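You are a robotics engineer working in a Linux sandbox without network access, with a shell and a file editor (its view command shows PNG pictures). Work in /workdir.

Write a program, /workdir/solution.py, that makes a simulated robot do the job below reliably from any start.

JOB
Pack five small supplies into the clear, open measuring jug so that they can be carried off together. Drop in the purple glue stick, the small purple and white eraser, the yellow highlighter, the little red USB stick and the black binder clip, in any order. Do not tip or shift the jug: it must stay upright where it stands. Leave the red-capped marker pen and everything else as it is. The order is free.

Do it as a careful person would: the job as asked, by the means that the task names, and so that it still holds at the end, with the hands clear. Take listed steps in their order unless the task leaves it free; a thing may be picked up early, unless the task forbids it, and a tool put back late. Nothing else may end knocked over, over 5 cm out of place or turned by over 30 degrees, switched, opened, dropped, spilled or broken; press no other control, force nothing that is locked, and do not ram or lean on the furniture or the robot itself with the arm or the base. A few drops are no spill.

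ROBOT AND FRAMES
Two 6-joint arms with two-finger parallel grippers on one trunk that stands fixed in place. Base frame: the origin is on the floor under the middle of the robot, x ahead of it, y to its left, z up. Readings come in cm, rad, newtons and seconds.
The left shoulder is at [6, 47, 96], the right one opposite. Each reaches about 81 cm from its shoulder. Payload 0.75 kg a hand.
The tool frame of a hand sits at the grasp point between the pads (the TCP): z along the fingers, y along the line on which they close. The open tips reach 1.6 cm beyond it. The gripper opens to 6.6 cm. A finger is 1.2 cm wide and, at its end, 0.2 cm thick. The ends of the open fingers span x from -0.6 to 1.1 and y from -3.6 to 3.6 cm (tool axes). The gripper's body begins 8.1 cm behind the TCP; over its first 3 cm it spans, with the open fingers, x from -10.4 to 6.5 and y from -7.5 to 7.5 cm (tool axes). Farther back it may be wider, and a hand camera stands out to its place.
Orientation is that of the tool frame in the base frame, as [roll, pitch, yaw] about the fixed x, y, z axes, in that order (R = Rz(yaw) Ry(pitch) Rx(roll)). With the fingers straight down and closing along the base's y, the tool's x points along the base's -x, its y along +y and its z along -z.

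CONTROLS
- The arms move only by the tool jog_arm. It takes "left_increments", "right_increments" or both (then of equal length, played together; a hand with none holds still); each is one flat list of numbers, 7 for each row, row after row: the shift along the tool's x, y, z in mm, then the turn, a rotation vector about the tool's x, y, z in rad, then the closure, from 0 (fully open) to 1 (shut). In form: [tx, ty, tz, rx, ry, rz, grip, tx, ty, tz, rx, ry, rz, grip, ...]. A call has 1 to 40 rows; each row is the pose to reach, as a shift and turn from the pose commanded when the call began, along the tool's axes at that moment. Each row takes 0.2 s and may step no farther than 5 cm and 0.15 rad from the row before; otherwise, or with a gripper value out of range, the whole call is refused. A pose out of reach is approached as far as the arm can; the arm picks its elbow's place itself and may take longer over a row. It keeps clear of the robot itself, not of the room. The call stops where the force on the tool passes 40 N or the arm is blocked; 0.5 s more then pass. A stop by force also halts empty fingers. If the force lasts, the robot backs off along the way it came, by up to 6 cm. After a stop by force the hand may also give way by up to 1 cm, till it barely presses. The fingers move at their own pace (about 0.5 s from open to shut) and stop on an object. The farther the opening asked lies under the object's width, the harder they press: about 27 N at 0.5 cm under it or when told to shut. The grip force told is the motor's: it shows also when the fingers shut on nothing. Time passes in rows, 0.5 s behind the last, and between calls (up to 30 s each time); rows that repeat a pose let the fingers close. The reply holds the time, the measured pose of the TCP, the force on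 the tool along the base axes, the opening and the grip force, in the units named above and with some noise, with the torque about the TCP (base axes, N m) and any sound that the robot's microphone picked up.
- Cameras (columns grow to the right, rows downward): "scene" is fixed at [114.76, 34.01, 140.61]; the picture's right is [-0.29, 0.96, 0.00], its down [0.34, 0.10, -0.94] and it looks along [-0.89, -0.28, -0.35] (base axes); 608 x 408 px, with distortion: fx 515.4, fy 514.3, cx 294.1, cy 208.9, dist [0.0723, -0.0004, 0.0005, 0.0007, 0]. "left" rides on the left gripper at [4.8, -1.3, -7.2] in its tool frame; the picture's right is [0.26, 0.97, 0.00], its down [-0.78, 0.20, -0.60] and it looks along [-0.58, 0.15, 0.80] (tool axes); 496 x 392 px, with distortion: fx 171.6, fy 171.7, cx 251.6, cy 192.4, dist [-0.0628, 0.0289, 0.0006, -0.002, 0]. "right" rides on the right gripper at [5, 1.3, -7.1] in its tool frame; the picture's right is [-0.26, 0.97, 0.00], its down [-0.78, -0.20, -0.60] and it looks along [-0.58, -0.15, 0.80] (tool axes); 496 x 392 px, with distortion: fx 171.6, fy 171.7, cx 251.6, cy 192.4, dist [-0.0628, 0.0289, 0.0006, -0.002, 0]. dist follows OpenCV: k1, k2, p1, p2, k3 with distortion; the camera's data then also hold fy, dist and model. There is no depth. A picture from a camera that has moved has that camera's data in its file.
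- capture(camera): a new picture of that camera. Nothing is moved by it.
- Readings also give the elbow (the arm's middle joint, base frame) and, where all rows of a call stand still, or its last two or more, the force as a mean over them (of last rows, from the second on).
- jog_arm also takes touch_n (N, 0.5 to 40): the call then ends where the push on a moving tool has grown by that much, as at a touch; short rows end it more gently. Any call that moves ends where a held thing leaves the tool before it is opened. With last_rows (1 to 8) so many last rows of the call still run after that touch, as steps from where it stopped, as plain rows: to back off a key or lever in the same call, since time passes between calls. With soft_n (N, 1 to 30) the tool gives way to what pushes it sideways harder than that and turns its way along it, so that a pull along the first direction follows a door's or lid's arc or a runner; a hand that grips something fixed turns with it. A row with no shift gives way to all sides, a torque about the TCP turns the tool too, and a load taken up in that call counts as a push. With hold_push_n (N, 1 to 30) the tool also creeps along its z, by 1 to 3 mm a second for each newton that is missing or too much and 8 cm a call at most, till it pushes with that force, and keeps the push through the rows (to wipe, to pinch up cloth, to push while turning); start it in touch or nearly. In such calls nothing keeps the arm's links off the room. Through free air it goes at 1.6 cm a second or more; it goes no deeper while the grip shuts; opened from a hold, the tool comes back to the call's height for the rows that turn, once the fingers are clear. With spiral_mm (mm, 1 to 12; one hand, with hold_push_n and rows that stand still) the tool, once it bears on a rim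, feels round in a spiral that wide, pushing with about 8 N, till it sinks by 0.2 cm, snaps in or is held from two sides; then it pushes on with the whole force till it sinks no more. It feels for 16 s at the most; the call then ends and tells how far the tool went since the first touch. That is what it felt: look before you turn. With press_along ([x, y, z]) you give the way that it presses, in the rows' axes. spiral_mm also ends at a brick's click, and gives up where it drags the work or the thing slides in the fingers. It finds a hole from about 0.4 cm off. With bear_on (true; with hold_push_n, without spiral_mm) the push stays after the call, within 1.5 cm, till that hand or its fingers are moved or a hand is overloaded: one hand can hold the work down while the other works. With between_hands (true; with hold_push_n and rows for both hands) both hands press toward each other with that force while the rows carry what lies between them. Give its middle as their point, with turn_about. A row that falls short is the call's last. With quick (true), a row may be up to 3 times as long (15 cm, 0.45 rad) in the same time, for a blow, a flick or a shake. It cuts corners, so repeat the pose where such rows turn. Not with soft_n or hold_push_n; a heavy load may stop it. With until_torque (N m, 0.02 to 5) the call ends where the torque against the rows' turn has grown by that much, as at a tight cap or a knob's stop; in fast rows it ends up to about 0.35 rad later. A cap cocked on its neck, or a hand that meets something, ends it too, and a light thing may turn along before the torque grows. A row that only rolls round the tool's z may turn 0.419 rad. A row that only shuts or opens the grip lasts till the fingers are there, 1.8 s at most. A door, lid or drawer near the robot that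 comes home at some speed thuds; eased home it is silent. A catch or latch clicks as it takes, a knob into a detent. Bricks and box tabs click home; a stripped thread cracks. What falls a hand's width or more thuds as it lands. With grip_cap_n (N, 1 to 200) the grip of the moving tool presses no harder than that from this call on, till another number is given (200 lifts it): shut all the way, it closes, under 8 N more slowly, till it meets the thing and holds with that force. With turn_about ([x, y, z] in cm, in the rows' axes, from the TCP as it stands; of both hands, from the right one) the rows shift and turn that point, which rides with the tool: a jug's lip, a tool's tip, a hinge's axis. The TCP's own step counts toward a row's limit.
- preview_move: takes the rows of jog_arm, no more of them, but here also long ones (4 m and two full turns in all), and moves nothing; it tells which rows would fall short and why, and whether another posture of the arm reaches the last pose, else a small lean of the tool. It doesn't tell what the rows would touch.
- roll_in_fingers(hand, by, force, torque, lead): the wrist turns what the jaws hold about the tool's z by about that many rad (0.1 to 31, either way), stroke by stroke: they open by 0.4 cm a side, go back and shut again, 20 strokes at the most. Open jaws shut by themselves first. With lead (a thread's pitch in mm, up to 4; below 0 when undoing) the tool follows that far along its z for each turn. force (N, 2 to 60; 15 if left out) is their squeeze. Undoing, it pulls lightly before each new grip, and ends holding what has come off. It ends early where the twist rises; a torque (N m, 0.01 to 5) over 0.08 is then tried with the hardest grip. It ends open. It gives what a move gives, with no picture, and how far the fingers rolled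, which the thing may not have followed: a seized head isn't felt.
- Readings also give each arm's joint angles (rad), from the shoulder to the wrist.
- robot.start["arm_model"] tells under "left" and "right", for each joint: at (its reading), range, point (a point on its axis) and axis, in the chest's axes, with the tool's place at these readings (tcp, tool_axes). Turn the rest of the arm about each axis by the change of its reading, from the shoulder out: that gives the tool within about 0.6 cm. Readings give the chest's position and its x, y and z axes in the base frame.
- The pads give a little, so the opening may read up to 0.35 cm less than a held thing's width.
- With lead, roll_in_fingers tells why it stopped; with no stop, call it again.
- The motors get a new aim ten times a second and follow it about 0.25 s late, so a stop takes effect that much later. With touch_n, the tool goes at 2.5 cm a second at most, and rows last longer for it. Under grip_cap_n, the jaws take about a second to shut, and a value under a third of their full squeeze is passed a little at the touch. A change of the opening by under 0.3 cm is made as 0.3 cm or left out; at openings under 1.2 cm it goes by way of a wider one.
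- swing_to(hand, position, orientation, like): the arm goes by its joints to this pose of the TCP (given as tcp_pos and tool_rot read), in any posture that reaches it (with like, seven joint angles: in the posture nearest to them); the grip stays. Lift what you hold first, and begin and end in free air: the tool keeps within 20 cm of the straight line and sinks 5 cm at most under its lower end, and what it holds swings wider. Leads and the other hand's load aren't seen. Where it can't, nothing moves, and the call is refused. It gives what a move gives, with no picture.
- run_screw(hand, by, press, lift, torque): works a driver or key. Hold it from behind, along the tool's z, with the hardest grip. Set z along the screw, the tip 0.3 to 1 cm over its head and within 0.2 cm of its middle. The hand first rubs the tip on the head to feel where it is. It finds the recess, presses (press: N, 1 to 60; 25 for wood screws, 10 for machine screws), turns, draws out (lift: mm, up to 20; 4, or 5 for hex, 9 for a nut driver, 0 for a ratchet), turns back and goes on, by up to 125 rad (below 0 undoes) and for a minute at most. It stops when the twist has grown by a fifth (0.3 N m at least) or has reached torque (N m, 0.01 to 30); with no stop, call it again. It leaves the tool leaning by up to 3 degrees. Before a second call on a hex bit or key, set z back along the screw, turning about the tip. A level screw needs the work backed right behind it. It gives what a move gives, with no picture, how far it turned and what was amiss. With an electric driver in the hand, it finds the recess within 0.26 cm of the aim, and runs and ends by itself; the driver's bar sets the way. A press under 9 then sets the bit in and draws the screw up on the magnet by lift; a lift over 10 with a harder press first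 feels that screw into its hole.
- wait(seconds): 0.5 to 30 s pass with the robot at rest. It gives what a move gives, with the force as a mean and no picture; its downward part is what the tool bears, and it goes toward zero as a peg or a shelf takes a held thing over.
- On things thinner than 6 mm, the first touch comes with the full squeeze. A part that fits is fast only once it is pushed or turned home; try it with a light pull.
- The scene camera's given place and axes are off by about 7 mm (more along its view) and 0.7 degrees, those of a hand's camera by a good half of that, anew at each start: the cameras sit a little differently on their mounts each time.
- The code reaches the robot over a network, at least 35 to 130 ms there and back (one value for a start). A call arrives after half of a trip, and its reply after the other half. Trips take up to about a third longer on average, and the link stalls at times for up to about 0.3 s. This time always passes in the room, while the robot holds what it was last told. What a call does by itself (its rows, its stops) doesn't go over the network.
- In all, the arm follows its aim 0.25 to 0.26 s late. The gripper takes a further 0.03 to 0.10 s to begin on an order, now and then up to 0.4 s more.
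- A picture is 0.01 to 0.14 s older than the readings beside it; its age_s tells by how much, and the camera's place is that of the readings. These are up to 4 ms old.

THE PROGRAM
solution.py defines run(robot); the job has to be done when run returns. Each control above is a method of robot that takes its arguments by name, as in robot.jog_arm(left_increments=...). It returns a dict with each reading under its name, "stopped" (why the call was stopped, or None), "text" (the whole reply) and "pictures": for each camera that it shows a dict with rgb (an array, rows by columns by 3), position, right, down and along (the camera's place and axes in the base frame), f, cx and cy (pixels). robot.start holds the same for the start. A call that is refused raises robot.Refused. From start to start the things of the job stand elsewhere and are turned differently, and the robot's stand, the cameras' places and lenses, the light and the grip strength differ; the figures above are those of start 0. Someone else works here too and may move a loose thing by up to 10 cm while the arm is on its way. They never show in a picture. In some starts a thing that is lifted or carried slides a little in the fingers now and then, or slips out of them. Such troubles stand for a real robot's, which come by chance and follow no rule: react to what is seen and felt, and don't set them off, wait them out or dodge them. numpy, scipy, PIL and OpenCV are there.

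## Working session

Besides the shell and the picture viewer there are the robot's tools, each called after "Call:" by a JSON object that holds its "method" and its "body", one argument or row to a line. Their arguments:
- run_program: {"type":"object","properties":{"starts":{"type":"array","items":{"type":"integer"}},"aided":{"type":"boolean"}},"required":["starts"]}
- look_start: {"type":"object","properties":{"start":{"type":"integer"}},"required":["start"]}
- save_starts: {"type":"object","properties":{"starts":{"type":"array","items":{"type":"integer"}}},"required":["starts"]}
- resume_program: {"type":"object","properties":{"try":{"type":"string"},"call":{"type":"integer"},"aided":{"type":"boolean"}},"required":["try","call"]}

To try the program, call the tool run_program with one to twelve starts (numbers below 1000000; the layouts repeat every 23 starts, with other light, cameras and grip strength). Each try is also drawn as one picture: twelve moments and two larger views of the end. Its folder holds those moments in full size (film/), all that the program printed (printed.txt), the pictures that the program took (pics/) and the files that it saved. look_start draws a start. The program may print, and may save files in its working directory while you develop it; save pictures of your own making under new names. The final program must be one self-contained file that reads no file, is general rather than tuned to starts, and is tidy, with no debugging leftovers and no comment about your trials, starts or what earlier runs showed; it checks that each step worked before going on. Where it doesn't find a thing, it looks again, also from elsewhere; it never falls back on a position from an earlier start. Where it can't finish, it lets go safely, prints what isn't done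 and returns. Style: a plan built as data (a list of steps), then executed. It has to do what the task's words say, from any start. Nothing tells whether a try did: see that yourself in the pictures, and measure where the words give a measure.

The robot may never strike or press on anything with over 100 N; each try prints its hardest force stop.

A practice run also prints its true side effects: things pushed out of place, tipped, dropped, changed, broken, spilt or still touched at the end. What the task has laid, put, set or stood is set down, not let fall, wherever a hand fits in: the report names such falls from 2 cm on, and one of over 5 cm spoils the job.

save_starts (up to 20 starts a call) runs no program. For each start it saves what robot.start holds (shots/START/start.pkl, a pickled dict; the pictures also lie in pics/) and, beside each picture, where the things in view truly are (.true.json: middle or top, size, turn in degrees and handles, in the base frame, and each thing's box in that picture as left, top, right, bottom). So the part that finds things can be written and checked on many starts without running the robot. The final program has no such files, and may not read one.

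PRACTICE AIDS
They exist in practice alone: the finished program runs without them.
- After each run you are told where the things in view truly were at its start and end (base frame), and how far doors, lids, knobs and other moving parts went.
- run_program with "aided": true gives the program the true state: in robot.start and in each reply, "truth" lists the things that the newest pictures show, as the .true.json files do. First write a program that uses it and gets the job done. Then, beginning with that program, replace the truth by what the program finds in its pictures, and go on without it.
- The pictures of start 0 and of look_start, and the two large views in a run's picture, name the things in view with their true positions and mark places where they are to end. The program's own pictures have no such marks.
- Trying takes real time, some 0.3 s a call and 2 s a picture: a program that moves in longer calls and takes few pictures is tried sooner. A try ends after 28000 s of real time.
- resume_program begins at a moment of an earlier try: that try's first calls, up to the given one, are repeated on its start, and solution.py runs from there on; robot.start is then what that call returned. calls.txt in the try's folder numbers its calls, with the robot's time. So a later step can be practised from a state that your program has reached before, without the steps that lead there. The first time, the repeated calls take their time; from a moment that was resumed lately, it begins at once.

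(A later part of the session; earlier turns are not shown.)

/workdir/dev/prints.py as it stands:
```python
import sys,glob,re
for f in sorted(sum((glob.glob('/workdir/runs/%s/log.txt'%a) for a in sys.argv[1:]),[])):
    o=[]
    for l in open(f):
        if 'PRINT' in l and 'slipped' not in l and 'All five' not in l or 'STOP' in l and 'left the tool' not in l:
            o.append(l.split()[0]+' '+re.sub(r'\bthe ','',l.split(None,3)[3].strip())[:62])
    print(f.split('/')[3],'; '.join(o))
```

```bash
cd /workdir/dev && cat src/c_plan.py; cat slip.py; cat recorder.py
```

```text
# ---------------------------------------------------------------- planning moves

# The back of the bench, which the hands keep out of: opposite corners, from the bench's near left corner.
TALL_EQUIPMENT = {
    "post": ((27.0, -83.5, 0.0), (34.0, -78.5, 70.0)),
    "cabinet": ((31.5, -160.0, 0.0), (70.0, -78.5, 70.0)),
    "stamp and control box": ((44.0, -78.5, 0.0), (70.0, -26.0, 20.0)),
}
FLAT_EQUIPMENT = {
    "pen tray": ((27.5, -78.5, -5.0), (44.0, -58.0, 1.8)),
    "pen cases": ((29.8, -55.5, -5.0), (44.0, -38.5, 2.5)),
    "ink pad": ((28.5, -16.0, -5.0), (43.5, -4.0, 1.6)),
}
TRAVEL_ROOM = 2.5
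# How far the hands keep from obstacles, and how far they may brush into flat ones:
# as a rule, and then for things that prove harder and harder to get at.
Caution = namedtuple("Caution", "margin brush", defaults=[0.0])
CAUTIONS = [Caution(1.0), Caution(0.8), Caution(0.6), Caution(0.45, 0.3), Caution(0.45, 0.9), Caution(0.3, 1.5),
            Caution(0.15, 2.5)]
HOVER = 16.0

Grasp = namedtuple("Grasp", "arm thing pose opening")


class World:
    """What is known of the bench and of the things on it."""

    def __init__(self):
        self.bench = None
        self.jug = None
        self.handles = []
        self.things = {}
        self.packed = []
        self.caution = CAUTIONS[0]

    def boxes(self):
        """The obstacles but for the jug's wall: name, origin, yaw, two corners and an extra margin."""
        margin, brush = self.caution
        yield "table", self.bench, 0.0, (-50, -200, -20), (100, 50, 0), 0.0
        for name, (low, high) in {**TALL_EQUIPMENT, **FLAT_EQUIPMENT}.items():
            yield name, self.bench, 0.0, low, high, margin - brush * (name in FLAT_EQUIPMENT)
        for angle in self.handles:
            yield "handle", self.jug, angle, (5.7, -1.1, 2.0), (10.1, 1.1, 13.2), margin
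            yield "spout", self.jug, angle, (-7.3, -1.5, 11.5), (-5.7, 1.5, JUG_HEIGHT), margin
        for name, (form, xy, yaw) in self.things.items():
            yield name, xy, yaw, *whole_box(form), 0.8 * margin if form.shape == "upright" else -brush

    def room(self, poses, shape, ignore=()):
        """At each pose, how far the points of the shape keep from all obstacles and their margins."""
        points = carried(poses, shape)
        height = points[..., 2] - TABLE_Z
        off_wall = np.linalg.norm(points[..., :2] - self.jug, axis=-1) - jug_radius(np.minimum(height, JUG_HEIGHT))
        least = np.hypot(off_wall + 0.1, np.maximum(height - JUG_HEIGHT, 0)).min(axis=-1) - self.caution.margin
        for name, origin, yaw, low, high, margin in self.boxes():
            if name not in ignore:
                local = (points - on_table(origin)) @ turn(yaw * UP)
                gaps = np.maximum(low - local, local - high)
                distance = np.linalg.norm(np.maximum(gaps, 0), axis=-1) + np.minimum(gaps.max(axis=-1), 0)
                least = np.minimum(least, distance.min(axis=-1) - margin)
        return least - 0.1


def plan_route(world, arm, goal):
    """The roomiest of a few ways to the goal: straight, over the top, or by the free strip of the bench."""
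    shape = arm.shape

    def legs(pose):
        rise = TABLE_Z + JUG_HEIGHT + 4.5 - carried(pose, shape)[:, 2].min()
        high = shifted(pose, max(rise, 0) * UP)
        return [], [high], [high, shifted(high, [world.bench[0] + 10 - high[0], 0, 1.5])]

    start, options = arm.pose, []
    for first, last in itertools.product(legs(start), legs(goal)):
        path = arm.within_reach(paced([start, *first, *last[::-1], goal], 2.0))
        room = np.minimum(world.room(path, shape), arm.slack(path)[1] + TRAVEL_ROOM)
        risk = np.sum(np.maximum(TRAVEL_ROOM - room, 0) ** 3)
        if len(arm.load):
            risk += 0.01 * np.sum(np.maximum(world.bench[0] + 7 - path[:, 0], 0) ** 2)
        if room.min() > min(0.3, room[0] - 0.1):
            options.append((risk + 0.02 * len(path), path))
        if risk < 0.1:
            break
    if not options:
        raise Setback(f"the {arm.side} hand has no free way")
    return min(options, key=lambda option: option[0])[1]


def plan_retreat(world, arm):
    """The way into free air: straight up or, where that is tighter, back along the fingers."""
    distances = np.arange(1.0, 20)
    poses = np.tile(arm.pose, (len(distances), 1))
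    options = []
    for path in (arm.within_reach(shifted(poses, distances[:, None] * UP)), arm.within_reach(poses, distances)):
        room = world.room(path, arm.shape, ("table",))
        free = (room > TRAVEL_ROOM) & (distances >= 6)
        count = free.argmax() + 1 if free.any() else len(path)
        options.append((np.sum(np.maximum(1.5 - room[:count], 0) ** 2), path[:count]))
    return min(options, key=lambda option: option[0])[1]


def plan_drop(world, arm, load, width):
    """The pose at which to let go of a load, low in the jug's mouth and end first, and how awkward it is."""
    deepest = min(3.0 + 6.0 * len(world.packed), JUG_HEIGHT - 2.5)
    swing, lean, height = combinations(np.radians([0, -15, 15]), np.radians(np.arange(15, 66, 5)),
                                       np.arange(deepest, JUG_HEIGHT + 1)).T
    poses = leaning(np.zeros((len(lean), 3)), arm.bearing(world.jug) + swing, lean)
    points = carried(poses, load)
    middle, bottom = points.mean(axis=1), points[..., 2].min(axis=1)
    low = points[..., 2:] < bottom[:, None, None] + 1.8
    poses[:, :2] = world.jug - (0.65 * middle + 0.35 * (points * low).sum(axis=1) / low.sum(axis=1))[:, :2]
    poses[:, 2] = TABLE_Z + height - bottom
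    breadth = np.linalg.norm((points - middle[:, None])[..., :2], axis=-1).max(axis=1)
    above = shifted(poses, (JUG_HEIGHT + 1 - height)[:, None] * UP)
    usable = np.flatnonzero((arm.slack(poses)[1] > 0) & (arm.slack(above)[1] > -1) & (breadth < 5.6))
    if len(usable):
        room = world.room(poses[usable], np.vstack([gripper_points(width + 1.4), load]))
        cost = (0.12 * height + 0.7 * np.abs(swing) + 0.5 * lean + 0.6 * np.maximum(breadth - 3.3, 0) ** 2)[usable]
        cost = np.where(room > 0.2, cost + 2 * np.maximum(1.1 - room, 0), np.inf)
        if np.isfinite(cost.min()):
            return poses[usable[cost.argmin()]], cost.min()
    return None, np.inf


def load_of(thing, pose):
    """The thing's box in the frame of a tool that has closed on it at this pose, which turns it square."""
    rotation, pivot = orientation(pose), carried(pose, TIP[None])
    closing = rotation[:, 1]
    if thing.form.shape == "upright":
        pivot = on_table(thing.xy, colour_level(thing.form))
        thing = thing._replace(yaw=np.arctan2(-closing[0], closing[1]))
    across = heading(thing.yaw + np.pi / 2)
    axis = np.cross(across * np.sign(across @ closing), closing)
    box = from_thing(thing, box_edges(*whole_box(thing.form)))
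    load = ((box - pivot) @ turn(unit(axis) * np.arcsin(np.linalg.norm(axis))).T + pivot - pose[:3]) @ rotation
    return load - [0, load[:, 1].mean(), 0]


def approach(grasp, distances):
    return grasp.arm.within_reach(np.tile(grasp.pose, (len(distances), 1)), np.array(distances, dtype=float))


def possible_grasps(arm, thing):
    """The grasps of a thing that are in the arm's reach, each with how awkward it is."""
    form = thing.form
    if form.shape == "upright":
        yaws, skews, rolls = range(0, 360, 15), [0], range(-20, 21, 10)
        pitches, best_pitch = range(-20, 71, 10), 0.5
    else:
        yaws, skews, rolls = [0, 180], range(-36, 37, 12), range(-21, 22, 7)
        pitches, best_pitch = range(-40, 41, 10), -0.3 if form.length + form.tail > 8 else 0.0
    *angles, grip, play = combinations(yaws, skews, rolls, pitches, form.grips, [2.8, 1.5]).T
    yaw, skew, roll, pitch = np.radians(angles)
    opening = np.minimum(form.width + play + 2 * np.abs(skew), OPEN_WIDTH)
    rotation = Rotation.from_euler("xyz", np.column_stack([roll, -pitch, thing.yaw + yaw + skew])).as_matrix()
    rotation = rotation @ FINGERS_DOWN
    target = from_thing(thing, np.outer(grip, [1, 0, 0]) + colour_level(form) * UP)
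    tip_height = opening / 2 * np.abs(np.sin(roll)) + 0.5 * np.abs(np.sin(pitch))
    beyond = 1.8 if form.shape == "upright" else ((form.height / 2 - tip_height) / -rotation[:, 2, 2])[:, None]
    poses = arm.unwound(as_pose(target + beyond * rotation[..., 2] - rotation @ TIP, rotation))
    slack, wrist_roll = arm.slack(poses)[1], np.abs(poses[:, 5] - arm.bearing(poses))
    cost = (1.3 * np.abs(pitch - best_pitch) + 5 * np.abs(roll) + 4 * np.abs(skew) + 0.8 * (play < 2)
            + 0.6 * np.abs(grip - form.grips[0]) / (form.length + form.tail) + 0.1 * wrist_roll
            + 0.2 * np.maximum(1 - slack, 0) + 0.01 * np.linalg.norm(target - arm.shoulder, axis=1))
    holds = tip_height + form.width / 2 * np.abs(np.sin(roll)) < form.ledge
    return [(cost[k], Grasp(arm, thing, poses[k], opening[k])) for k in np.flatnonzero(holds & (slack > 0))]


def plan_grasp(world, arms, thing, failed):
    """The easiest grasp that has room and from which the thing can go into the jug, unlike those that failed."""
    def repeats(grasp):
        return sum(old.arm is grasp.arm and np.linalg.norm((old.pose - grasp.pose) * [1, 1, 1, 5, 5, 5]) < 2.5
                   for old in failed)

    options = [(cost + 1.5 * repeats(grasp), grasp) for arm in arms for cost, grasp in possible_grasps(arm, thing)]
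    best, least, give_up, ignore = None, np.inf, np.inf, ("table", thing.form.name)
    for cost, grasp in sorted(options, key=lambda option: option[0]):
        if cost > give_up:
            break
        shape = gripper_points(grasp.opening)
        room = world.room(grasp.pose, shape, ignore)
        if room < 0.1 or cost + 1.5 * max(1.5 - room, 0) ** 2 > give_up:
            continue
        path = approach(grasp, np.linspace(0, HOVER, 9))
        room = world.room(path, shape, ignore).min()
        if room < 0.1 or grasp.arm.slack(path)[1].min() < -0.5:
            continue
        cost += 1.5 * max(1.5 - room, 0) ** 2
        drop_cost = plan_drop(world, grasp.arm, load_of(thing, grasp.pose), thing.form.width)[1]
        if cost + drop_cost < least:
            best, least, give_up = grasp, cost + drop_cost, cost + max(drop_cost - 2.0, 0.3)
    return best


def viewpoints(world, arm, xy, lean, beyond):
    """Poses with room from which the fingers point beyond a place; with a load, beside it and over the bench."""
    found, aside = [], 7.0 * arm.outward if len(arm.load) else 0.0
    for yaw in arm.bearing(xy) - arm.outward * np.radians([0, 20, 40, -25, 70]):
        aim = leaning(on_table(xy) + beyond * heading(yaw) + aside * heading(yaw + np.pi / 2), yaw, lean)
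        poses = arm.within_reach(np.tile(aim, (8, 1)), np.linspace(24, 38, 8))
        found.extend(poses[(world.room(poses, arm.shape) > TRAVEL_ROOM) & (arm.slack(poses)[1] > -0.1)][:1])
    return sorted(found, key=lambda pose: max(world.bench[0] + 6 - pose[0], 0) if len(arm.load) else 0)



# practice harness: the first lift of each thing lets it go again from a few cm
_lift = Job.lift; _done = set(); _rng = [None]
def _slip_lift(job, name):
    arm = job.arm
    if _rng[0] is None: _rng[0] = np.random.default_rng(int(abs(job.world.bench[1]) * 1000))
    rng = _rng[0]
    if name in _done: return _lift(job, name)
    _done.add(name)
    p = shifted(arm.pose, rng.uniform(3.5, 5.5) * UP)
    for _ in range(30):
        q = p.copy(); q[3:5] += rng.normal(0, 0.3, 2)
        if job.world.room(q, arm.shape) > 0.3 and arm.slack(q)[1] > 0: p = q; break
    arm.move([shifted(arm.pose, 3 * UP), p], step=1.5, tolerance=1.5)
    arm.set_opening(arm.width + 1.5); arm.move(drawn_back(arm.pose, 5.0), tolerance=2); arm.set_opening(0)
    log('HARNESS let go', name)
    job.check_hold(name)
_slip_lift.__name__ = 'lift'
PACKING[PACKING.index(_lift)] = _slip_lift


# dev only
import pickle as _pk, time as _tm, traceback as _tb
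np.set_printoptions(precision=2, suppress=True, linewidth=200)
_LOG = []; _T = {}
_N = [0, 0.0]
_print = print
def log(*a):
    _LOG.append('%3d %5.1f ' % tuple(_N) + ' '.join('%.2f' % x if isinstance(x, float) else str(x) for x in a))
def print(*a):
    log('PRINT', *a)
    if a[0].startswith(('All', 'Not')): _print(*a)
_identify = identify
def identify(*a):
    f = _identify(*a)
    log('    saw', ' '.join('%s%d(%.1f,%.1f)%.2f' % (n[:3], FORMS.index(t.form), *t.xy, q) for n, (t, q) in f.items()))
    return f
class _Rec:
    def __init__(s, r): s.r = r; s.start = r.start; s.Refused = r.Refused; s.calls = [('start', {}, r.start)]
    def __getattr__(s, n):
        def f(**k):
            try: o = getattr(s.r, n)(**k)
            except s.Refused as e:
                s.calls.append((n, k, str(e))); raise
            s.calls.append((n, k, o)); _N[0] = len(s.calls) - 1; _N[1] = o.get('time_s', _N[1])
            if o.get('stopped') and 'touch_n' not in k: log('STOP', o['stopped'])
            ex = [l for l in o.get('text', '').split('\n') if l and not l.startswith(('left', 'right', 'time', 'chest', 'stop'))]
            if ex and n != 'capture': log('TEXT', ex)
            for t in o.get('truth', []):
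                if t['name'] not in ('glue stick','measuring jug','eraser','highlighter','usb stick','binder clip','marker pen'): continue
                p = np.array([*t['centre'], t.get('yaw', 0) / 10, t.get('tilt', 0) / 10]); m = t['name']
                if m not in _T or np.abs(p - _T[m]).max() > 0.09:
                    if 'pen ' not in m and 'blank' not in m: log('      truth', m, p * [1, 1, 1, 10, 10])
                    _T[m] = p
            return o
        return f
_run = run
def run(robot):
    r = _Rec(robot); t = _tm.process_time()
    try: _run(r)
    except Exception: _print(_tb.format_exc()[-700:]); log(_tb.format_exc())
    finally:
        _print('setbacks', sum('PRINT' in l for l in _LOG) - 1, 'cpu %.0f' % (_tm.process_time() - t))
        open('log.txt', 'w').write('\n'.join(_LOG) + '\n'); _pk.dump(r.calls, open('log.pkl', 'wb'))
```

```bash
cd /workdir/dev && cat src/b1_bench.py src/b2_jug.py src/b3_things.py
```

```text
# ---------------------------------------------------------------- finding the bench

def find_bench(views):
    """The near left corner of the table top: its edges are bright inside and dark outside."""
    corner = []
    for axis, inward, low, high in ((0, 1, 15.0, 45.0), (1, -1, 35.0, 85.0)):
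        places, weights = [], []
        for view in views:
            ends = view.on_level(view.straight_edges())
            run, middle = np.abs(ends[:, 1] - ends[:, 0]), ends.mean(axis=1)
            step = inward * np.eye(3)[axis]
            inside, outside = ([sample(view.grey, view.project(middle + side * depth * step), np.nan)
                                for depth in (1, 3, 6)] for side in (1, -1))
            distance = np.linalg.norm(middle - view.position, axis=1)
            keep = ((run[:, axis] < 0.06 * run[:, 1 - axis]) & (middle[:, axis] > low) & (middle[:, axis] < high)
                    & (np.min(inside, axis=0) > 1.1 * np.max(outside, axis=0)) & (distance < 65))
            if corner:
                keep &= np.abs(ends[..., 0].min(axis=1) - corner[0] - 9) < 13
            places.extend(middle[keep, axis])
            weights.extend((run[:, 1 - axis] / distance ** 2)[keep])
        if not places:
            return None
        places, weights = np.array(places), np.array(weights)
        agree = np.abs(places - places[:, None]) < 1.0
        corner.append(np.average(places, weights=weights * agree[(agree @ weights).argmax()]))
    return np.array(corner)


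# ---------------------------------------------------------------- finding the jug

JUG_HEIGHT = 14.5
JUG_FILL = 3.3
HANDLE_RADIUS = 9.35


def jug_radius(height):
    return 4.6 + 0.088 * height


def shading(view):
    """The log of the red light, which the jug dims most; nan where the gripper hides it."""
    image = np.log(cv2.GaussianBlur(view.rgb[..., 0].astype(np.float32), (0, 0), 1.0) + 8)
    return np.where(grown(view.free == 0, 2), np.nan, image)


def brightening(view, image, points, outward, faint=0.03):
    """From -1 to 1, how clearly an edge that is brighter outward runs through each point."""
    pixels = view.project(points)
    normal = 1.5 * unit(view.project(points + 0.2 * outward) - pixels)
    across, along = (sample(image, pixels + step, np.nan) - sample(image, pixels - step, np.nan)
                     for step in (normal, normal[..., ::-1] * [1, -1]))
    return np.nan_to_num(across * np.abs(across) / (across ** 2 + 3 * along ** 2 + faint ** 2))


def jug_evidence(view, places):
    """For each place, how well the foot, the fill line and the flanks of a jug there show."""
    feet = np.column_stack([places, np.full(len(places), TABLE_Z)])
    x, y, z = (view.position - feet).T
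    flank = np.arccos(np.minimum(jug_radius(z) / np.maximum(np.hypot(x, y), 0.1), 1))[:, None]
    ring = np.linspace(-np.pi, np.pi, 24, endpoint=False)
    foot, rise = ring[np.abs(ring) < 1.4], np.linspace(0.7, 10, 9)
    angles = np.hstack([np.tile(np.append(foot, ring), (len(places), 1)), flank * np.repeat([-1, 1], len(rise))])
    heights = np.concatenate([np.zeros(len(foot)), np.full(len(ring), JUG_FILL), rise, rise])[:, None]
    outward = heading(np.arctan2(y, x)[:, None] + angles)
    points = feet[:, None] + heights * UP + jug_radius(heights) * outward
    return brightening(view, shading(view), points, outward).mean(axis=1)


def find_jug(views, middle, spread):
    """The place of the jug's axis within spread of the middle, and the evidence of each view for it."""
    for span, step in ((spread, 0.5), ((0.6, 0.6), 0.1)):
        places = middle + combinations(*(np.arange(-half, half + 0.01, step) for half in span))
        evidence = np.array([jug_evidence(view, places) for view in views])
        best = np.sum(np.maximum(evidence, 0) ** 2, axis=0).argmax()
        middle = places[best]
    return middle, evidence[:, best]


def find_handle(views, jug):
    """Each direction in which the jug's handle may stand: an upright strip, darker than its sides."""
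    angles = np.radians(np.arange(0.0, 360, 6))
    bar = on_table(jug) + HANDLE_RADIUS * heading(angles)[:, None] + np.linspace(3, 10, 15)[:, None] * UP
    shifts = np.linspace(-0.6, 0.6, 9)[:, None, None, None]
    votes = {view.camera: np.zeros(len(angles)) for view in views}
    for view in views:
        across, image = unit(np.cross(bar - view.position, UP)), shading(view)
        sides = [np.max([brightening(view, image, bar + (shifts + side * half) * across, side * across).mean(axis=-1)
                         for half in (0.6, 0.8, 1.0)], axis=0) for side in (-1, 1)]
        off_flank = np.abs(np.abs(dot(across[:, 0], heading(angles))) * HANDLE_RADIUS - jug_radius(3)) > 1.1
        votes[view.camera] += off_flank * np.clip(np.min(sides, axis=0).max(axis=0), 0, 0.45) ** 2
    total = np.sum(np.sqrt(list(votes.values())), axis=0)
    return angles[total >= 0.87 * total.max()]


def jug_outline(view, jug, height=JUG_HEIGHT, margin=0.0):
    rings = [np.column_stack([jug + (jug_radius(z) + margin) * COMPASS, np.full(len(COMPASS), TABLE_Z + z)])
             for z in (0, height)]
    return view.outline(np.vstack(rings))


# ---------------------------------------------------------------- finding the small things

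# One way in which a thing can rest, and how likely that is. Length, width and height are those of its
# coloured part, and the plain tail goes on from one end of the length. Band and grips are distances along
# the length from the middle of the coloured part: to a thin band of the same colour on the tail, and to where
# the fingers may close across the width, with their tips no higher over the table than the ledge.
Form = namedtuple("Form", "name colour shape length width height tail band grips ledge odds")
FORMS = [
    Form("glue stick", "purple", "upright", 2.4, 2.4, 3.6, 6.1, None, [0.0], 7.0, 1.0),
    Form("glue stick", "purple", "round", 3.7, 2.4, 2.4, 6.1, 6.2, [3.0, 1.0, 5.0, -0.6, 6.6], 1.7, 0.8),
    Form("eraser", "purple", "block", 3.6, 2.2, 1.2, 2.5, None, [0.8, -0.6, 2.4], 0.95, 1.0),
    Form("eraser", "purple", "block", 3.6, 1.2, 2.2, 2.5, None, [0.8, -0.6, 2.4], 1.5, 0.7),
    Form("highlighter", "yellow", "round", 11.2, 1.6, 1.6, 0.9, None, [0.4, -1.8, 2.6], 1.25, 1.0),
    Form("USB stick", "red", "round", 4.4, 1.9, 0.9, 1.4, None, [0.3, -1.0, 1.2], 0.75, 1.0),
    Form("USB stick", "red", "round", 4.4, 0.9, 1.9, 1.4, None, [0.3, -1.0, 1.2], 1.2, 0.7),
    Form("marker pen", "red", "round", 4.3, 1.8, 1.8, 9.0, 11.0, [], 0.0, 1.0),
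    Form("binder clip", "black", "round", 2.0, 3.2, 1.7, 3.3, None, [-0.3], 0.95, 1.0),
    Form("binder clip", "black", "block", 1.6, 1.4, 3.2, 3.5, None, [-0.3], 1.5, 0.6),
]
# A thing on the table: the place of its coloured part, and the direction of its tail.
Thing = namedtuple("Thing", "form xy yaw")
# A patch read as a thing: how well it shows, how it counts against other readings, and how it counts for the place.
Sighting = namedtuple("Sighting", "thing patch quality vote weight")
COLOUR_LIMITS = {"purple": 0.14, "yellow": 0.14, "red": 0.25, "black": 0.42}
JUG_COLOUR_LIMITS = {"purple": 0.09, "yellow": 0.09, "red": 0.15, "black": 0.58}
# How wide a pale line or a gleam may be that runs through a patch, in steps of 0.3 cm.
COLOUR_GAPS = {"purple": 1, "yellow": 2, "red": 1, "black": 0}


def colour_level(form):
    return form.height / 2 + (form.tail if form.shape == "upright" else 0.0)


def from_thing(thing, points):
    return on_table(thing.xy) + points @ turn(thing.yaw * UP).T


def coloured_part(form):
    """Points that span the coloured part, in the thing's own axes."""
    if form.shape == "block":
        points = combinations((-1, 1), (-1, 1), (-1, 1))
    else:
        points = np.array([[end, a, b] for end in (-1, 1) for a, b in COMPASS[::2]])
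        points = np.roll(points, 2 if form.shape == "upright" else int(form.width > form.length), axis=1)
    return points * [form.length / 2, form.width / 2, form.height / 2] + colour_level(form) * UP


def showing_part(thing, eye):
    """The points of the coloured part, but for those that a solid tail hides from the eye."""
    form, points = thing.form, coloured_part(thing.form)
    if form.shape == "upright" or form.colour == "black" or form.tail < 2:
        return points
    ahead = points + 0.05 * unit((eye - on_table(thing.xy)) @ turn(thing.yaw * UP) - points)
    section = (ahead[:, 1:] - [0, form.height / 2]) / [form.width / 2, form.height / 2]
    return points[(points[:, 0] < 0) | (np.linalg.norm(section, 2 if form.shape == "round" else np.inf, axis=1) > 1)]


def whole_box(form):
    """Two opposite corners of the whole thing, in its own axes."""
    low = np.array([-form.length / 2, -form.width / 2, 0.0])
    high = np.array([form.length / 2, form.width / 2, form.height])
    high[2 if form.shape == "upright" else 0] += form.tail
    return low, high


def colour_strength(view, colour, bench):
    """How strongly each pixel has the colour, with the table top taken as white."""
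    rgb = cv2.GaussianBlur(view.rgb.astype(np.float32), (0, 0), 0.8)
    table = on_table(bench) + combinations(np.arange(1, 26), np.arange(-110, 0, 2), [0])
    pixels = view.project(table[view.sees(table)]).astype(int)
    white = np.median(rgb[pixels[:, 1], pixels[:, 0]] if len(pixels) > 10 else rgb[view.free > 0], axis=0) + 1
    red, green, blue = np.moveaxis(rgb / white, -1, 0)
    value = np.max([red, green, blue], axis=0)
    if colour == "black":
        size = int(9 * view.focal[0] / max(view.position[2] - TABLE_Z, 8)) | 1
        around = cv2.morphologyEx(value.astype(np.float32), cv2.MORPH_CLOSE, np.ones((size, size)))
        return (around - value - np.maximum(blue - green, 0)) / (around + 0.02) * view.free
    excess = {"red": red - np.maximum(green, blue) - np.abs(green - blue),
              "yellow": np.minimum(red, green) - blue,
              "purple": np.minimum(2 * (red - green), blue - green)}[colour]
    return excess / (value + 0.12) * view.free


def blobs(mask):
    """The connected parts of a mask that are more than specks, the largest first."""
    _, labels, stats, _ = cv2.connectedComponentsWithStats(mask.astype(np.uint8))
    areas = stats[1:, cv2.CC_STAT_AREA]
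    return [labels == k + 1 for k in np.argsort(-areas) if areas[k] >= 20]


def patches(view, strength, colour):
    """For each patch of the colour, its rim pixels; a black one is also cut darker, to part it from shadows."""
    grain = max(1, round(0.15 * view.focal[0] / max(view.position[2] - TABLE_Z, 8)))

    def solid(mask):
        return grown(~grown(~mask, grain), grain) if colour == "black" else mask

    coloured = solid(strength > COLOUR_LIMITS[colour])
    for blob in blobs(grown(coloured, COLOUR_GAPS[colour] * grain)):
        patch = blob & coloured
        share = patch * strength / np.percentile(strength[patch], 80)
        cuts = [share > 0.5]
        if colour == "black":
            cuts += [cut for level in (0.7, 0.85) for cut in blobs(solid(share > level))[:1]]
        yield [cv2.convexHull(cv2.findNonZero(cut.astype(np.uint8)))[:, 0].astype(float)
               for cut in cuts if cut.sum() >= max(20, 0.4 * patch.sum())]


def fit_form(view, rim, guess, firmness):
    """Lay a thing's outline onto a patch, keeping to its yaw so firmly. Returns the thing and how well it fits."""
    spans = rim @ COMPASS.T
    seen = spans.max(axis=0) + 0.6
    at_border = sample(grown(view.free == 0, 2).astype(np.uint8), rim, 1.0) > 0.5
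    hidden = at_border[spans.argmax(axis=0)]
    form, start, anchor = guess.form, np.append(guess.xy, guess.yaw), np.array([0.1, 0.1, firmness])
    points, middle = showing_part(guess, view.position), on_table(guess.xy, colour_level(form))
    ball = view.project(middle + 0.5 * np.eye(3)) - view.project(middle - 0.5 * np.eye(3))
    scale = np.linalg.norm(ball @ COMPASS.T, axis=0)

    def misses(place):
        miss = (view.project(from_thing(Thing(form, place[:2], place[2]), points)) @ COMPASS.T).max(axis=0) - seen
        return np.append(np.where(hidden, np.minimum(miss, 0), miss) / scale, anchor * (place - start))

    best = least_squares(misses, start, method="lm", max_nfev=60)
    misfit = np.sqrt(np.sum(best.fun[:-3] ** 2) / max(np.sum(~hidden), 1))
    return Thing(form, best.x[:2], best.x[2]), (1 - hidden.mean()) ** 2 / (1 + (misfit / 0.28) ** 2) ** 2


def clarity(value, half):
    """From 0 to 1, how clearly a value is more than the one that counts as half."""
    return value ** 3 / (value ** 3 + half ** 3)


def flanks(view, image, thing, near, far):
    """How clearly two edges run side by side from near to far along a thing's axis; nan if hidden."""
    stations = np.linspace(near, far, 9)
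    middle = from_thing(thing, combinations(stations, [0], [thing.form.height / 2]))
    across = heading(thing.yaw + np.pi / 2)
    middle = middle[view.sees(middle + 1.5 * across) & view.sees(middle - 1.5 * across)]
    if len(middle) < 4:
        return np.nan
    halves = np.arange(min(0.4, thing.form.width / 4), thing.form.width / 2 + 0.7, 0.1)[:, None, None]
    return min(np.abs(brightening(view, image, middle + side * halves * across, across, 0.07).mean(axis=1)).max()
               for side in (-1, 1))


def tail_match(view, image, strength, thing):
    """Up to 1, how clearly the tail shows where it should with nothing more at either end; up to 2 by its band."""
    form = thing.form
    end, tail = form.length / 2, form.tail
    if form.shape == "upright" or tail < 1:
        return 0.7
    if form.band:
        points = from_thing(thing, combinations(form.band + np.linspace(-1.2, 1.8, 16), (-0.5, 0, 0.5), [form.height]))
        if view.sees(points).all():
            profile = sample(strength, view.project(points - 0.4 * UP)).reshape(-1, 3).max(axis=1)
            peak = profile.max() - max(profile[:4].min(), profile[-4:].min(), -0.05)
            return 0.1 + 1.9 * clarity(max(peak, 0), 0.7 * COLOUR_LIMITS[form.colour])
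    strips = [(end + 0.3 * tail, end + min(0.9 * tail, 6)), (end + tail + 1.0, end + tail + 3.2), (-end - 1, -end - 3)]
    shown = clarity(np.array([flanks(view, image, thing, *strip) for strip in strips]), 0.4)
    on_tail, beyond, before = np.nan_to_num(shown, nan=0.35)
    return (0.15 + 0.85 * on_tail) * (1 - 0.9 * beyond) * (1 - 0.9 * before)


def find_wire(view, image, rim, form):
    """From 0 to 1, how clearly a clip's wire handles and nothing else stand out from a patch, and their direction."""
    middle = view.on_level(np.array(cv2.minAreaRect(rim.astype(np.float32))[0]), colour_level(form))
    yaws = np.radians(np.arange(0.0, 360, 4))
    across = heading(yaws + np.pi / 2) if form.width > form.height else UP
    stations, legs = np.linspace(1.9, 3.9, 9)[:, None, None], np.array([-0.5, 0.5])[:, None, None, None]
    pixels = view.project(middle + stations * heading(yaws) + legs * across)
    body = grown(fill_hull(np.zeros_like(view.free), rim), 2)
    image = np.where(body, np.nan, image)
    normal = 1.5 * unit(pixels[:, -1:] - pixels[:, :1])[..., ::-1] * [1, -1]
    levels = np.array([sample(image, pixels + step * normal, np.nan) for step in np.arange(-2, 2.1, 0.5)])
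    ridge = np.abs(2 * levels[2:-2] - levels[4:] - levels[:-4]).max(axis=0)
    shown = np.nansum(ridge / (ridge + 0.15), axis=(0, 1)) / np.maximum(np.isfinite(ridge).sum(axis=(0, 1)), 8)
    near = np.abs(wrap(yaws - yaws[shown.argmax()])) < 0.8
    yaw = np.angle(np.maximum(shown - 0.8 * shown.max(), 0)[near] @ np.exp(1j * yaws[near]))
    return 0.02 + clarity(shown.max() - np.percentile(shown[~near], 85), 0.2), yaw


def read_patch(view, image, strength, rim, form, bench):
    """The sighting of a form in a patch, or None if the patch is far off, off the bench or of no such size."""
    flat = view.on_level(rim, colour_level(form))
    depth, across = (flat.mean(axis=0)[:2] - bench) * [1, -1]
    distance = np.linalg.norm(flat.mean(axis=0) - view.position)
    on_bench = across > 0 and (0 if form.colour == "black" else -4) < depth < BENCH_DEPTH
    if distance > 48 or not on_bench or not 1.2 < np.hypot(*np.ptp(flat[:, :2], axis=0)) < 20:
        return None
    xy, (a, b), angle = cv2.minAreaRect(flat[:, :2].astype(np.float32))
    if form.colour == "black":
        tail, yaw = find_wire(view, image, rim, form)
        thing, fit = fit_form(view, rim, Thing(form, xy, yaw), 6.0)
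    else:
        ways = [fit_form(view, rim, Thing(form, xy, np.radians(angle + 90 * (b > a) + way)), 0.1) for way in (0, 180)]
        ways = [(thing, fit, tail_match(view, image, strength, thing)) for thing, fit in ways]
        thing, fit, tail = max(ways, key=lambda way: way[1] * way[2])
    fit *= form.odds
    quality = fit * np.interp(tail, [0, 1], [0.15 if form.colour == "black" else 0.5, 1])
    return Sighting(thing, None, quality, fit * tail, fit * tail / distance ** 2)


def sightings(view, forms, bench, jug):
    """Every way to read a patch of the picture as one of the forms, on the table outside the jug."""
    behind_jug, image = jug_outline(view, jug).astype(np.uint8), shading(view)
    for colour in sorted({form.colour for form in forms}):
        strength = colour_strength(view, colour, bench)
        for number, rims in enumerate(patches(view, strength, colour)):
            rims = [rim for rim in rims if sample(behind_jug, rim).mean() < 0.6]
            for form in (form for form in forms if form.colour == colour):
                readings = [read_patch(view, image, strength, rim, form, bench) for rim in rims]
                best = max(filter(None, readings), key=lambda one: one.quality, default=None)
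                if best and best.quality > 0.05:
                    yield best._replace(patch=(view, colour, number))


def apart(thing, other):
    return np.linalg.norm(thing.xy - other.xy)


def in_place(thing, known):
    return thing.form.name in known and apart(known[thing.form.name], thing) < 2.5


def shows_at(view, thing, bench):
    """Whether the thing's colour fills much of its outline, as far as that is in sight."""
    outline = view.outline(from_thing(thing, coloured_part(thing.form))) & (view.free > 0)
    coloured = colour_strength(view, thing.form.colour, bench) > COLOUR_LIMITS[thing.form.colour]
    return np.sum(coloured & outline) >= 0.4 * outline.sum()


def shows_in_jug(view, name, bench, jug):
    colour = next(form.colour for form in FORMS if form.name == name)
    coloured = colour_strength(view, colour, bench) > JUG_COLOUR_LIMITS[colour]
    log("  in jug", name, np.sum(coloured & jug_outline(view, jug, JUG_HEIGHT - 3)))
    return np.sum(coloured & jug_outline(view, jug, JUG_HEIGHT - 3)) > 15


def merged(members):
    """The mean of some sightings of one thing, and their best quality."""
    weights = np.array([one.weight for one in members])
    ways = np.exp(1j * np.array([one.thing.yaw for one in members]))
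    axis = np.sqrt(weights @ ways ** 2)
    yaw = np.angle(axis if (weights @ ways / axis).real > 0 else -axis)
    xy = np.average([one.thing.xy for one in members], axis=0, weights=weights)
    return Thing(members[0].thing.form, xy, yaw), max(one.quality for one in members)


def identify(seen, known, packed):
    """The things that together explain the sightings best, each with its quality."""
    def support(members):
        thing, name = members[0].thing, members[0].thing.form.name
        odds = 0.3 if name in packed else 1.0
        if name in known:
            odds = np.interp(apart(known[name], thing), [2, 3, 12, 20], [2.5, 0.5, 0.5, 0.15])
        return odds * sum(one.vote for one in members)

    def group(one, among):
        return [other for other in among if other.thing.form == one.thing.form and apart(other.thing, one.thing) < 2]

    def share_out(names):
        """Each name in turn takes the best group of the sightings that are left; a patch or a place counts once."""
        groups, left = {}, seen
        for name in names:
            groups[name] = max((group(one, left) for one in left if one.thing.form.name == name),
                               key=support, default=[])
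            left = [one for one in left if not any(one.patch == taken.patch or apart(one.thing, taken.thing) < 1.2
                                                   for taken in groups[name])]
        return {name: members for name, members in groups.items() if members}

    found = {}
    for colour in COLOUR_LIMITS:
        ways = map(share_out, itertools.permutations(sorted({form.name for form in FORMS if form.colour == colour})))
        best = max(ways, key=lambda groups: sum(np.log1p(8 * support(members)) for members in groups.values()))
        found.update((name, merged(members)) for name, members in best.items())
    return found
```

```bash
cd /workdir/dev && ls /workdir/runs | tail -12; python prints.py '015*'; for r in /workdir/runs/015*52 /workdir/runs/015*70; do echo $r; find $r -name log.txt | xargs grep -v "^jug\|fused" | head -70; done
```

```text
014_start55
014_start56
014_start57
014_start69
015_start52
015_start70
015_start71
015_start72
015_start73
015_start74
015_start76
015_start77
015_start52 164 find: eraser is not to be seen on table; 192 find: eraser is not to be seen on table; 220 find: eraser is not to be seen on table; 358 find: eraser is not to be seen on table; 386 find: eraser is not to be seen on table; 414 find: eraser is not to be seen on table; 442 find: eraser is not to be seen on table; 470 find: eraser is not to be seen on table; 498 find: eraser is not to be seen on table; 526 find: eraser is not to be seen on table; 554 find: eraser is not to be seen on table; 555 Not done: still to pack: eraser
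015_start70 160 find: eraser is not to be seen on table; 188 find: eraser is not to be seen on table; 216 find: eraser is not to be seen on table; 354 find: eraser is not to be seen on table; 382 find: eraser is not to be seen on table; 410 find: eraser is not to be seen on table; 438 find: eraser is not to be seen on table; 466 find: eraser is not to be seen on table; 494 find: eraser is not to be seen on table; 522 find: eraser is not to be seen on table; 550 find: eraser is not to be seen on table; 551 Not done: still to pack: eraser
015_start71 122 hover: eraser is not where it was
015_start72 
015_start73 
015_start74 
015_start76 165 hover: USB stick lies otherwise than it did
015_start77 123 close_in: eraser is not where it was
/workdir/runs/015_start52
  1   0.0       truth glue stick [  56.3   25.7   89.8 -166.     0. ]
  1   0.0       truth measuring jug [  45.5    6.8   92.2 -126.     0. ]
  1   0.0       truth eraser [31.5 21.8 85.6 94.   0. ]
  1   0.0       truth highlighter [  43.3  -12.3   85.8 -120.     0. ]
  1   0.0       truth usb stick [ 34.8 -14.7  85.4  49.    0. ]
  1   0.0       truth binder clip [ 49.3 -30.3  85.8 -10.    0. ]
  1   0.0       truth marker pen [44.  27.  85.9  0.   0. ]
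 22  31.8 jug [46.76  8.2 ] [0.61] [46.76  8.2 ] [0.61]
 24  33.8 jug [46.36  7.7 ] [0.54] [46.36  7.7 ] [0.54]
 27  40.9 jug [46.16  7.4 ] [0.53] [46.16  7.4 ] [0.53]
 29  42.5 jug [46.26  7.4 ] [0.59] [46.26  7.4 ] [0.59]
 29  42.5     saw era2(32.1,20.7)0.86 glu0(56.4,25.5)0.82 hig4(43.2,-12.9)0.81 USB5(34.5,-15.4)0.69 mar7(48.9,27.1)0.95 bin8(49.0,-31.9)0.63
 29  42.5 bench [30.16 58.48] handles [234.] ['eraser', 'glue stick', 'highlighter', 'USB stick', 'marker pen', 'binder clip']
 29  42.5     saw 
 29  42.5 highlighter right [ 43.13 -13.    86.59] [  17.43   -9.8  -119.35] 4.40 (1.0, 0.0)
 33  54.6     saw hig4(43.1,-12.8)0.80 USB5(34.2,-15.4)0.29
 33  54.6   aim [ 43.08 -12.77] [-0.12  0.1 ] 179.36
 36  58.0     saw hig4(43.1,-12.8)0.80
 36  58.0   aim [ 43.11 -12.77] [ 0.03 -0.  ] 0.11
 39  62.6   touch -0.02 [-7.5, -6.4, 5.3] False
 41  64.9       truth highlighter [  43.5  -12.3   85.9 -120.     1. ]
 41  64.9   grip [ 0.23  0.02 -0.01] [ 0.54 -0.34  0.12] 1.45 4.00
 42  66.5       truth highlighter [  43.1  -12.3   90.6 -117.    16. ]
 43  67.9       truth highlighter [  43.   -12.7   85.8 -114.    18. ]
 45  70.6 HARNESS let go highlighter
 45  70.6 PRINT lift: the highlighter has slipped from the fingers
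 51  82.8     saw hig4(43.0,-13.3)0.79 USB6(34.5,-15.5)0.30 bin8(49.1,-31.8)0.51
 51  82.8 highlighter right [ 41.7  -16.33  86.51] [  27.51  -11.96 -113.49] 4.40 (1.0, 0.0)
 55  92.0     saw hig4(42.8,-13.2)0.81 USB5(34.3,-15.4)0.28
 55  92.0   aim [ 42.85 -13.21] [-0.16  0.1 ] 179.61
 58  95.0     saw hig4(42.8,-13.2)0.79 USB5(34.0,-15.1)0.12
 58  95.0   aim [ 42.84 -13.17] [-0.01  0.04] -0.18
 61  99.6   touch -0.02 [-6.4, -4.4, 5.5] False
 63 101.8       truth highlighter [  42.9  -12.6   85.9 -115.    23. ]
 63 101.8   grip [-0.13  0.15 -0.01] [0.34 0.1  0.61] 1.56 4.80
 64 103.6       truth highlighter [  42.6  -12.8   89.9 -114.    24. ]
 65 104.7       truth highlighter [  43.1  -12.7   92.  -115.    23. ]
 66 109.5       truth highlighter [ 41.9  -7.2 109.1 -48.   29. ]
 67 113.7       truth highlighter [ 45.9  -4.1 102.5  54.   64. ]
 68 113.7 jug [46.36  7.4 ] [0.51] [46.36  7.4 ] [0.51]
 69 116.2       truth highlighter [  46.1    7.6  108.6 -120.    91. ]
 70 117.4       truth highlighter [  46.1    7.7  106.5 -106.    90. ]
 71 119.6       truth highlighter [45.9  7.6 99.2 19.  90. ]
 71 119.6   drop [ 45.69   6.95 102.72] [ 37.34 -46.97  38.48] [-0.03  0.05  0.14] 1.56 mid [-0.04  0.04 14.19]
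 72 120.8       truth highlighter [ 46.    7.5  91.5 -15.   89. ]
 73 123.4       truth highlighter [45.9  7.5 91.5 20.  90. ]
 76 126.9 jug [46.26  7.7 ] [0.57] [46.26  7.7 ] [0.57]
 76 126.9   in jug highlighter 992
 76 126.9     saw era2(31.7,21.2)0.23
 76 126.9     saw 
 76 126.9 glue stick left [56.74 25.39 92.85] [-11.55 -27.69 -22.64] 5.20 (1.0, 0.0)
 81 138.2     saw glu0(56.4,25.5)0.80 mar7(48.8,27.0)0.18
 81 138.2   aim [56.42 25.5 ] [-0.02 -0.01] -21.11
 83 140.8     saw glu0(56.2,25.4)0.78
 83 140.8   aim [56.17 25.35] [-0.26 -0.15] -5.69
 86 145.6       truth glue stick [  56.4   25.8   89.9 -166.     1. ]
 86 145.6   grip [ 0.05  0.04 -0.11] [-0.   -0.12 -0.06] 2.35 -0.80
 87 147.0       truth glue stick [  56.1   26.    93.8 -165.     5. ]
 88 148.4       truth glue stick [50.1 34.3 86.3 83.  90. ]
 88 148.4       truth marker pen [43.6 26.1 85.8 -3.  54. ]
 89 149.6       truth glue stick [ 50.7  39.6  86.3 -97.   90. ]
 90 151.0       truth glue stick [ 50.7  39.8  86.3 -97.   90. ]
 90 151.0 HARNESS let go glue stick
 90 151.0 PRINT lift: the glue stick has slipped from the fingers
 94 155.5     saw glu1(48.2,39.7)0.68 mar7(48.3,25.6)0.54 bin9(62.5,57.9)0.13
 94 155.5 glue stick left [53.57 39.18 86.59] [ 2.   19.9  -5.74] 5.20 (1.0, 0.0)
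 97 160.3     saw glu1(48.1,40.1)0.66 mar7(48.2,26.1)0.55 bin9(59.6,52.0)0.08
 97 160.3   aim [48.06 40.06] [-0.13  0.33] 0.20
 99 162.8     saw glu1(48.0,40.0)0.71 mar7(48.2,26.3)0.17
 99 162.8   aim [48.04 40.  ] [-0.02 -0.06] -1.33
/workdir/runs/015_start70
  1   0.0       truth glue stick [  54.    20.9   89.8 -159.     0. ]
  1   0.0       truth measuring jug [ 41.   -0.2  92.2 -72.    0. ]
  1   0.0       truth eraser [ 34.3  24.5  85.6 -83.    0. ]
  1   0.0       truth highlighter [ 47.8 -30.7  85.8 -61.    0. ]
  1   0.0       truth usb stick [ 33.3 -24.2  85.4 129.    0. ]
  1   0.0       truth binder clip [ 39.3 -22.6  85.8 177.    0. ]
  1   0.0       truth marker pen [44.  27.  85.9  0.   0. ]
 22  30.6 jug [40.06  0.9 ] [0.64] [40.06  0.9 ] [0.64]
 24  32.3 jug [40.06  0.5 ] [0.57] [40.06  0.5 ] [0.57]
 27  39.1 jug [40.76  0.3 ] [0.65] [40.76  0.3 ] [0.65]
 29  41.0 jug [40.46  0.4 ] [0.59] [40.46  0.4 ] [0.59]
 29  41.0     saw era2(34.4,25.1)0.71 glu0(53.7,20.1)0.72 hig4(48.2,-31.4)0.62 USB5(33.9,-25.2)0.67 mar7(48.5,26.6)0.85 bin8(39.5,-21.4)0.77
 29  41.0 bench [29.96 57.39] handles [288.] ['eraser', 'glue stick', 'highlighter', 'USB stick', 'marker pen', 'binder clip']
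 29  41.0     saw 
 29  41.0 highlighter right [ 46.64 -28.62  86.59] [-17.34  -9.96 119.88] 4.40 (1.0, 0.0)
 32  50.2     saw hig4(48.3,-31.1)0.45
 32  50.2   aim [ 48.3  -31.14] [0.09 0.22] -0.92
 34  52.6     saw hig4(48.1,-31.2)0.30 bin9(60.5,-19.9)0.08
 34  52.6   aim [ 48.12 -31.19] [-0.18 -0.05] -179.35
 36  56.4   touch 0.02 [2.6, 5.2, 15.8] False
 38  58.8       truth highlighter [ 47.8 -30.7  85.9 -61.    1. ]
 38  58.8   grip [-0.05 -0.04  0.02] [-0.31 -0.03 -0.  ] 1.46 3.70
 39  60.2       truth highlighter [ 46.8 -30.9  86.6 -68.   17. ]
 40  62.9       truth highlighter [ 46.8 -30.9  85.8 -69.   18. ]
 42  65.4 HARNESS let go highlighter
 42  65.4 PRINT lift: the highlighter has slipped from the fingers
 47  75.5     saw hig4(47.1,-31.4)0.57 USB5(33.9,-24.8)0.09 bin8(39.4,-21.3)0.46
 47  75.5 highlighter right [ 47.51 -32.26  86.59] [ 18.49   7.61 -67.63] 4.40 (1.0, 0.0)
 51  83.7     saw hig4(46.9,-31.4)0.78 USB5(33.6,-25.0)0.59
 51  83.7   aim [ 46.9  -31.41] [-0.25 -0.04] 178.94
 53  86.2     saw hig4(46.9,-31.3)0.76 USB5(33.6,-24.8)0.16
 53  86.2   aim [ 46.9  -31.34] [0.   0.07] -0.03
 55  90.2   touch 0.03 [9.8, -2.3, 19.5] False
 57  92.3       truth highlighter [ 46.5 -31.   85.9 -69.   12. ]
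 57  92.3   grip [-0.24  0.03  0.02] [-0.06  0.65 -0.41] 1.46 4.00
 58  94.0       truth highlighter [ 46.2 -31.   90.2 -69.   10. ]
 59  95.0       truth highlighter [ 46.4 -30.9  91.9 -69.   12. ]
 60  99.7       truth highlighter [ 40.  -18.7 107.3 -10.   41. ]
 61 102.3       truth highlighter [ 42.5  -8.4 105.4  54.   45. ]
 62 102.3       truth highlighter [ 42.6  -8.4 105.4  54.   45. ]
 62 102.3 jug [40.56  0.3 ] [0.52] [40.56  0.3 ] [0.52]
 63 104.4       truth highlighter [ 40.8   1.7 108.8  56.   66. ]
 64 105.6       truth highlighter [ 40.8   1.7 105.5  55.   65. ]
 65 106.4       truth highlighter [ 40.9   1.6 105.5  54.   65. ]
 66 107.2       truth highlighter [ 40.8   1.3 106.1  54.   65. ]
 67 109.2       truth highlighter [ 41.    1.2 101.8  54.   67. ]
 68 110.2       truth highlighter [ 40.9   1.4 100.9  54.   67. ]
 69 111.0       truth highlighter [ 40.8   1.4 100.   55.   66. ]
 69 111.0   drop [ 40.94   0.92 101.33] [ 36.36 -26.51  53.91] [-0.04  0.02  0.07] 1.46 mid [ 0.46  0.7  14.89]
 70 112.3       truth measuring jug [ 41.   -0.2  92.2 -73.    0. ]
 70 112.3       truth highlighter [40.5  1.5 90.  60.  41. ]
 74 117.6 jug [40.36  0.2 ] [0.54] [40.36  0.2 ] [0.54]
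 74 117.6   in jug highlighter 1378
 74 117.6     saw era2(34.7,25.7)0.21 glu0(54.1,20.1)0.63
 74 117.6     saw 
 74 117.6 glue stick left [54.4  19.97 92.85] [-15.89 -25.44 -31.99] 5.20 (1.0, 0.0)
 79 128.6     saw glu0(54.1,20.4)0.68 mar7(48.6,26.7)0.18
 79 128.6   aim [54.1  20.44] [-0.03  0.3 ] 99.13
 81 131.1     saw glu0(53.9,20.6)0.77
 81 131.1   aim [53.89 20.57] [-0.22  0.13] -6.27
 85 136.5       truth glue stick [  54.    20.9   89.9 -159.     0. ]
 85 136.5   grip [ 0.21 -0.05  0.07] [-0.06 -0.28  0.02] 2.31 0.00
 86 138.5       truth glue stick [  53.6   19.1   93.9 -169.    24. ]
 87 139.9       truth glue stick [  53.1   17.2   89.9 -175.     0. ]
 88 141.3       truth glue stick [  53.2   17.2   89.8 -175.     0. ]
 89 142.7 HARNESS let go glue stick
 89 142.7 PRINT lift: the glue stick has slipped from the fingers
 93 147.8     saw glu0(53.3,16.7)0.69 mar7(48.6,26.6)0.56
 93 147.8 glue stick left [53.56 16.52 92.85] [-17.53 -24.35 -35.75] 5.20 (1.0, 0.0)
 96 152.1     saw glu0(53.2,16.8)0.77 mar7(48.5,26.6)0.18 bin8(60.3,-1.7)0.07
```

```bash
cd /workdir/dev && for r in /workdir/runs/015*52 /workdir/runs/015*70; do echo $r; find $r -name log.txt | xargs grep -i "eraser" | head -14; done
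```

```text
/workdir/runs/015_start52
  1   0.0       truth eraser [31.5 21.8 85.6 94.   0. ]
 29  42.5 bench [30.16 58.48] handles [234.] ['eraser', 'glue stick', 'highlighter', 'USB stick', 'marker pen', 'binder clip']
119 190.3 eraser left [31.68 21.77 86.6 ] [  0.    -0.   -84.35] 5.00 (1.0, 0.0)
129 204.5       truth eraser [31.5 21.8 85.6 95.   0. ]
130 206.4       truth eraser [31.2 21.7 89.6 94.  19. ]
131 207.8       truth eraser [  20.2   26.3    0.6 -154.     0. ]
133 210.4 HARNESS let go eraser
133 210.4 PRINT lift: the eraser has slipped from the fingers
164 252.5 PRINT find: the eraser is not to be seen on the table
192 294.0 PRINT find: the eraser is not to be seen on the table
220 340.0 PRINT find: the eraser is not to be seen on the table
358 535.9 PRINT find: the eraser is not to be seen on the table
386 572.3 PRINT find: the eraser is not to be seen on the table
414 614.4 PRINT find: the eraser is not to be seen on the table
/workdir/runs/015_start70
  1   0.0       truth eraser [ 34.3  24.5  85.6 -83.    0. ]
 29  41.0 bench [29.96 57.39] handles [288.] ['eraser', 'glue stick', 'highlighter', 'USB stick', 'marker pen', 'binder clip']
115 176.8 eraser left [34.76 23.08 86.6 ] [  0.    -0.   -87.99] 5.00 (1.0, 0.0)
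125 190.3       truth eraser [ 34.1  24.6  85.6 -83.    0. ]
126 192.3       truth eraser [ 33.5  24.4  90.7 -83.   26. ]
127 193.7       truth eraser [ 13.   79.4   6.7 -73.   47. ]
128 194.9       truth eraser [  31.4  116.9    0.6 -111.     0. ]
129 196.3 HARNESS let go eraser
129 196.3 PRINT lift: the eraser has slipped from the fingers
160 238.4 PRINT find: the eraser is not to be seen on the table
188 279.8 PRINT find: the eraser is not to be seen on the table
216 325.3 PRINT find: the eraser is not to be seen on the table
354 520.7 PRINT find: the eraser is not to be seen on the table
382 556.7 PRINT find: the eraser is not to be seen on the table
```

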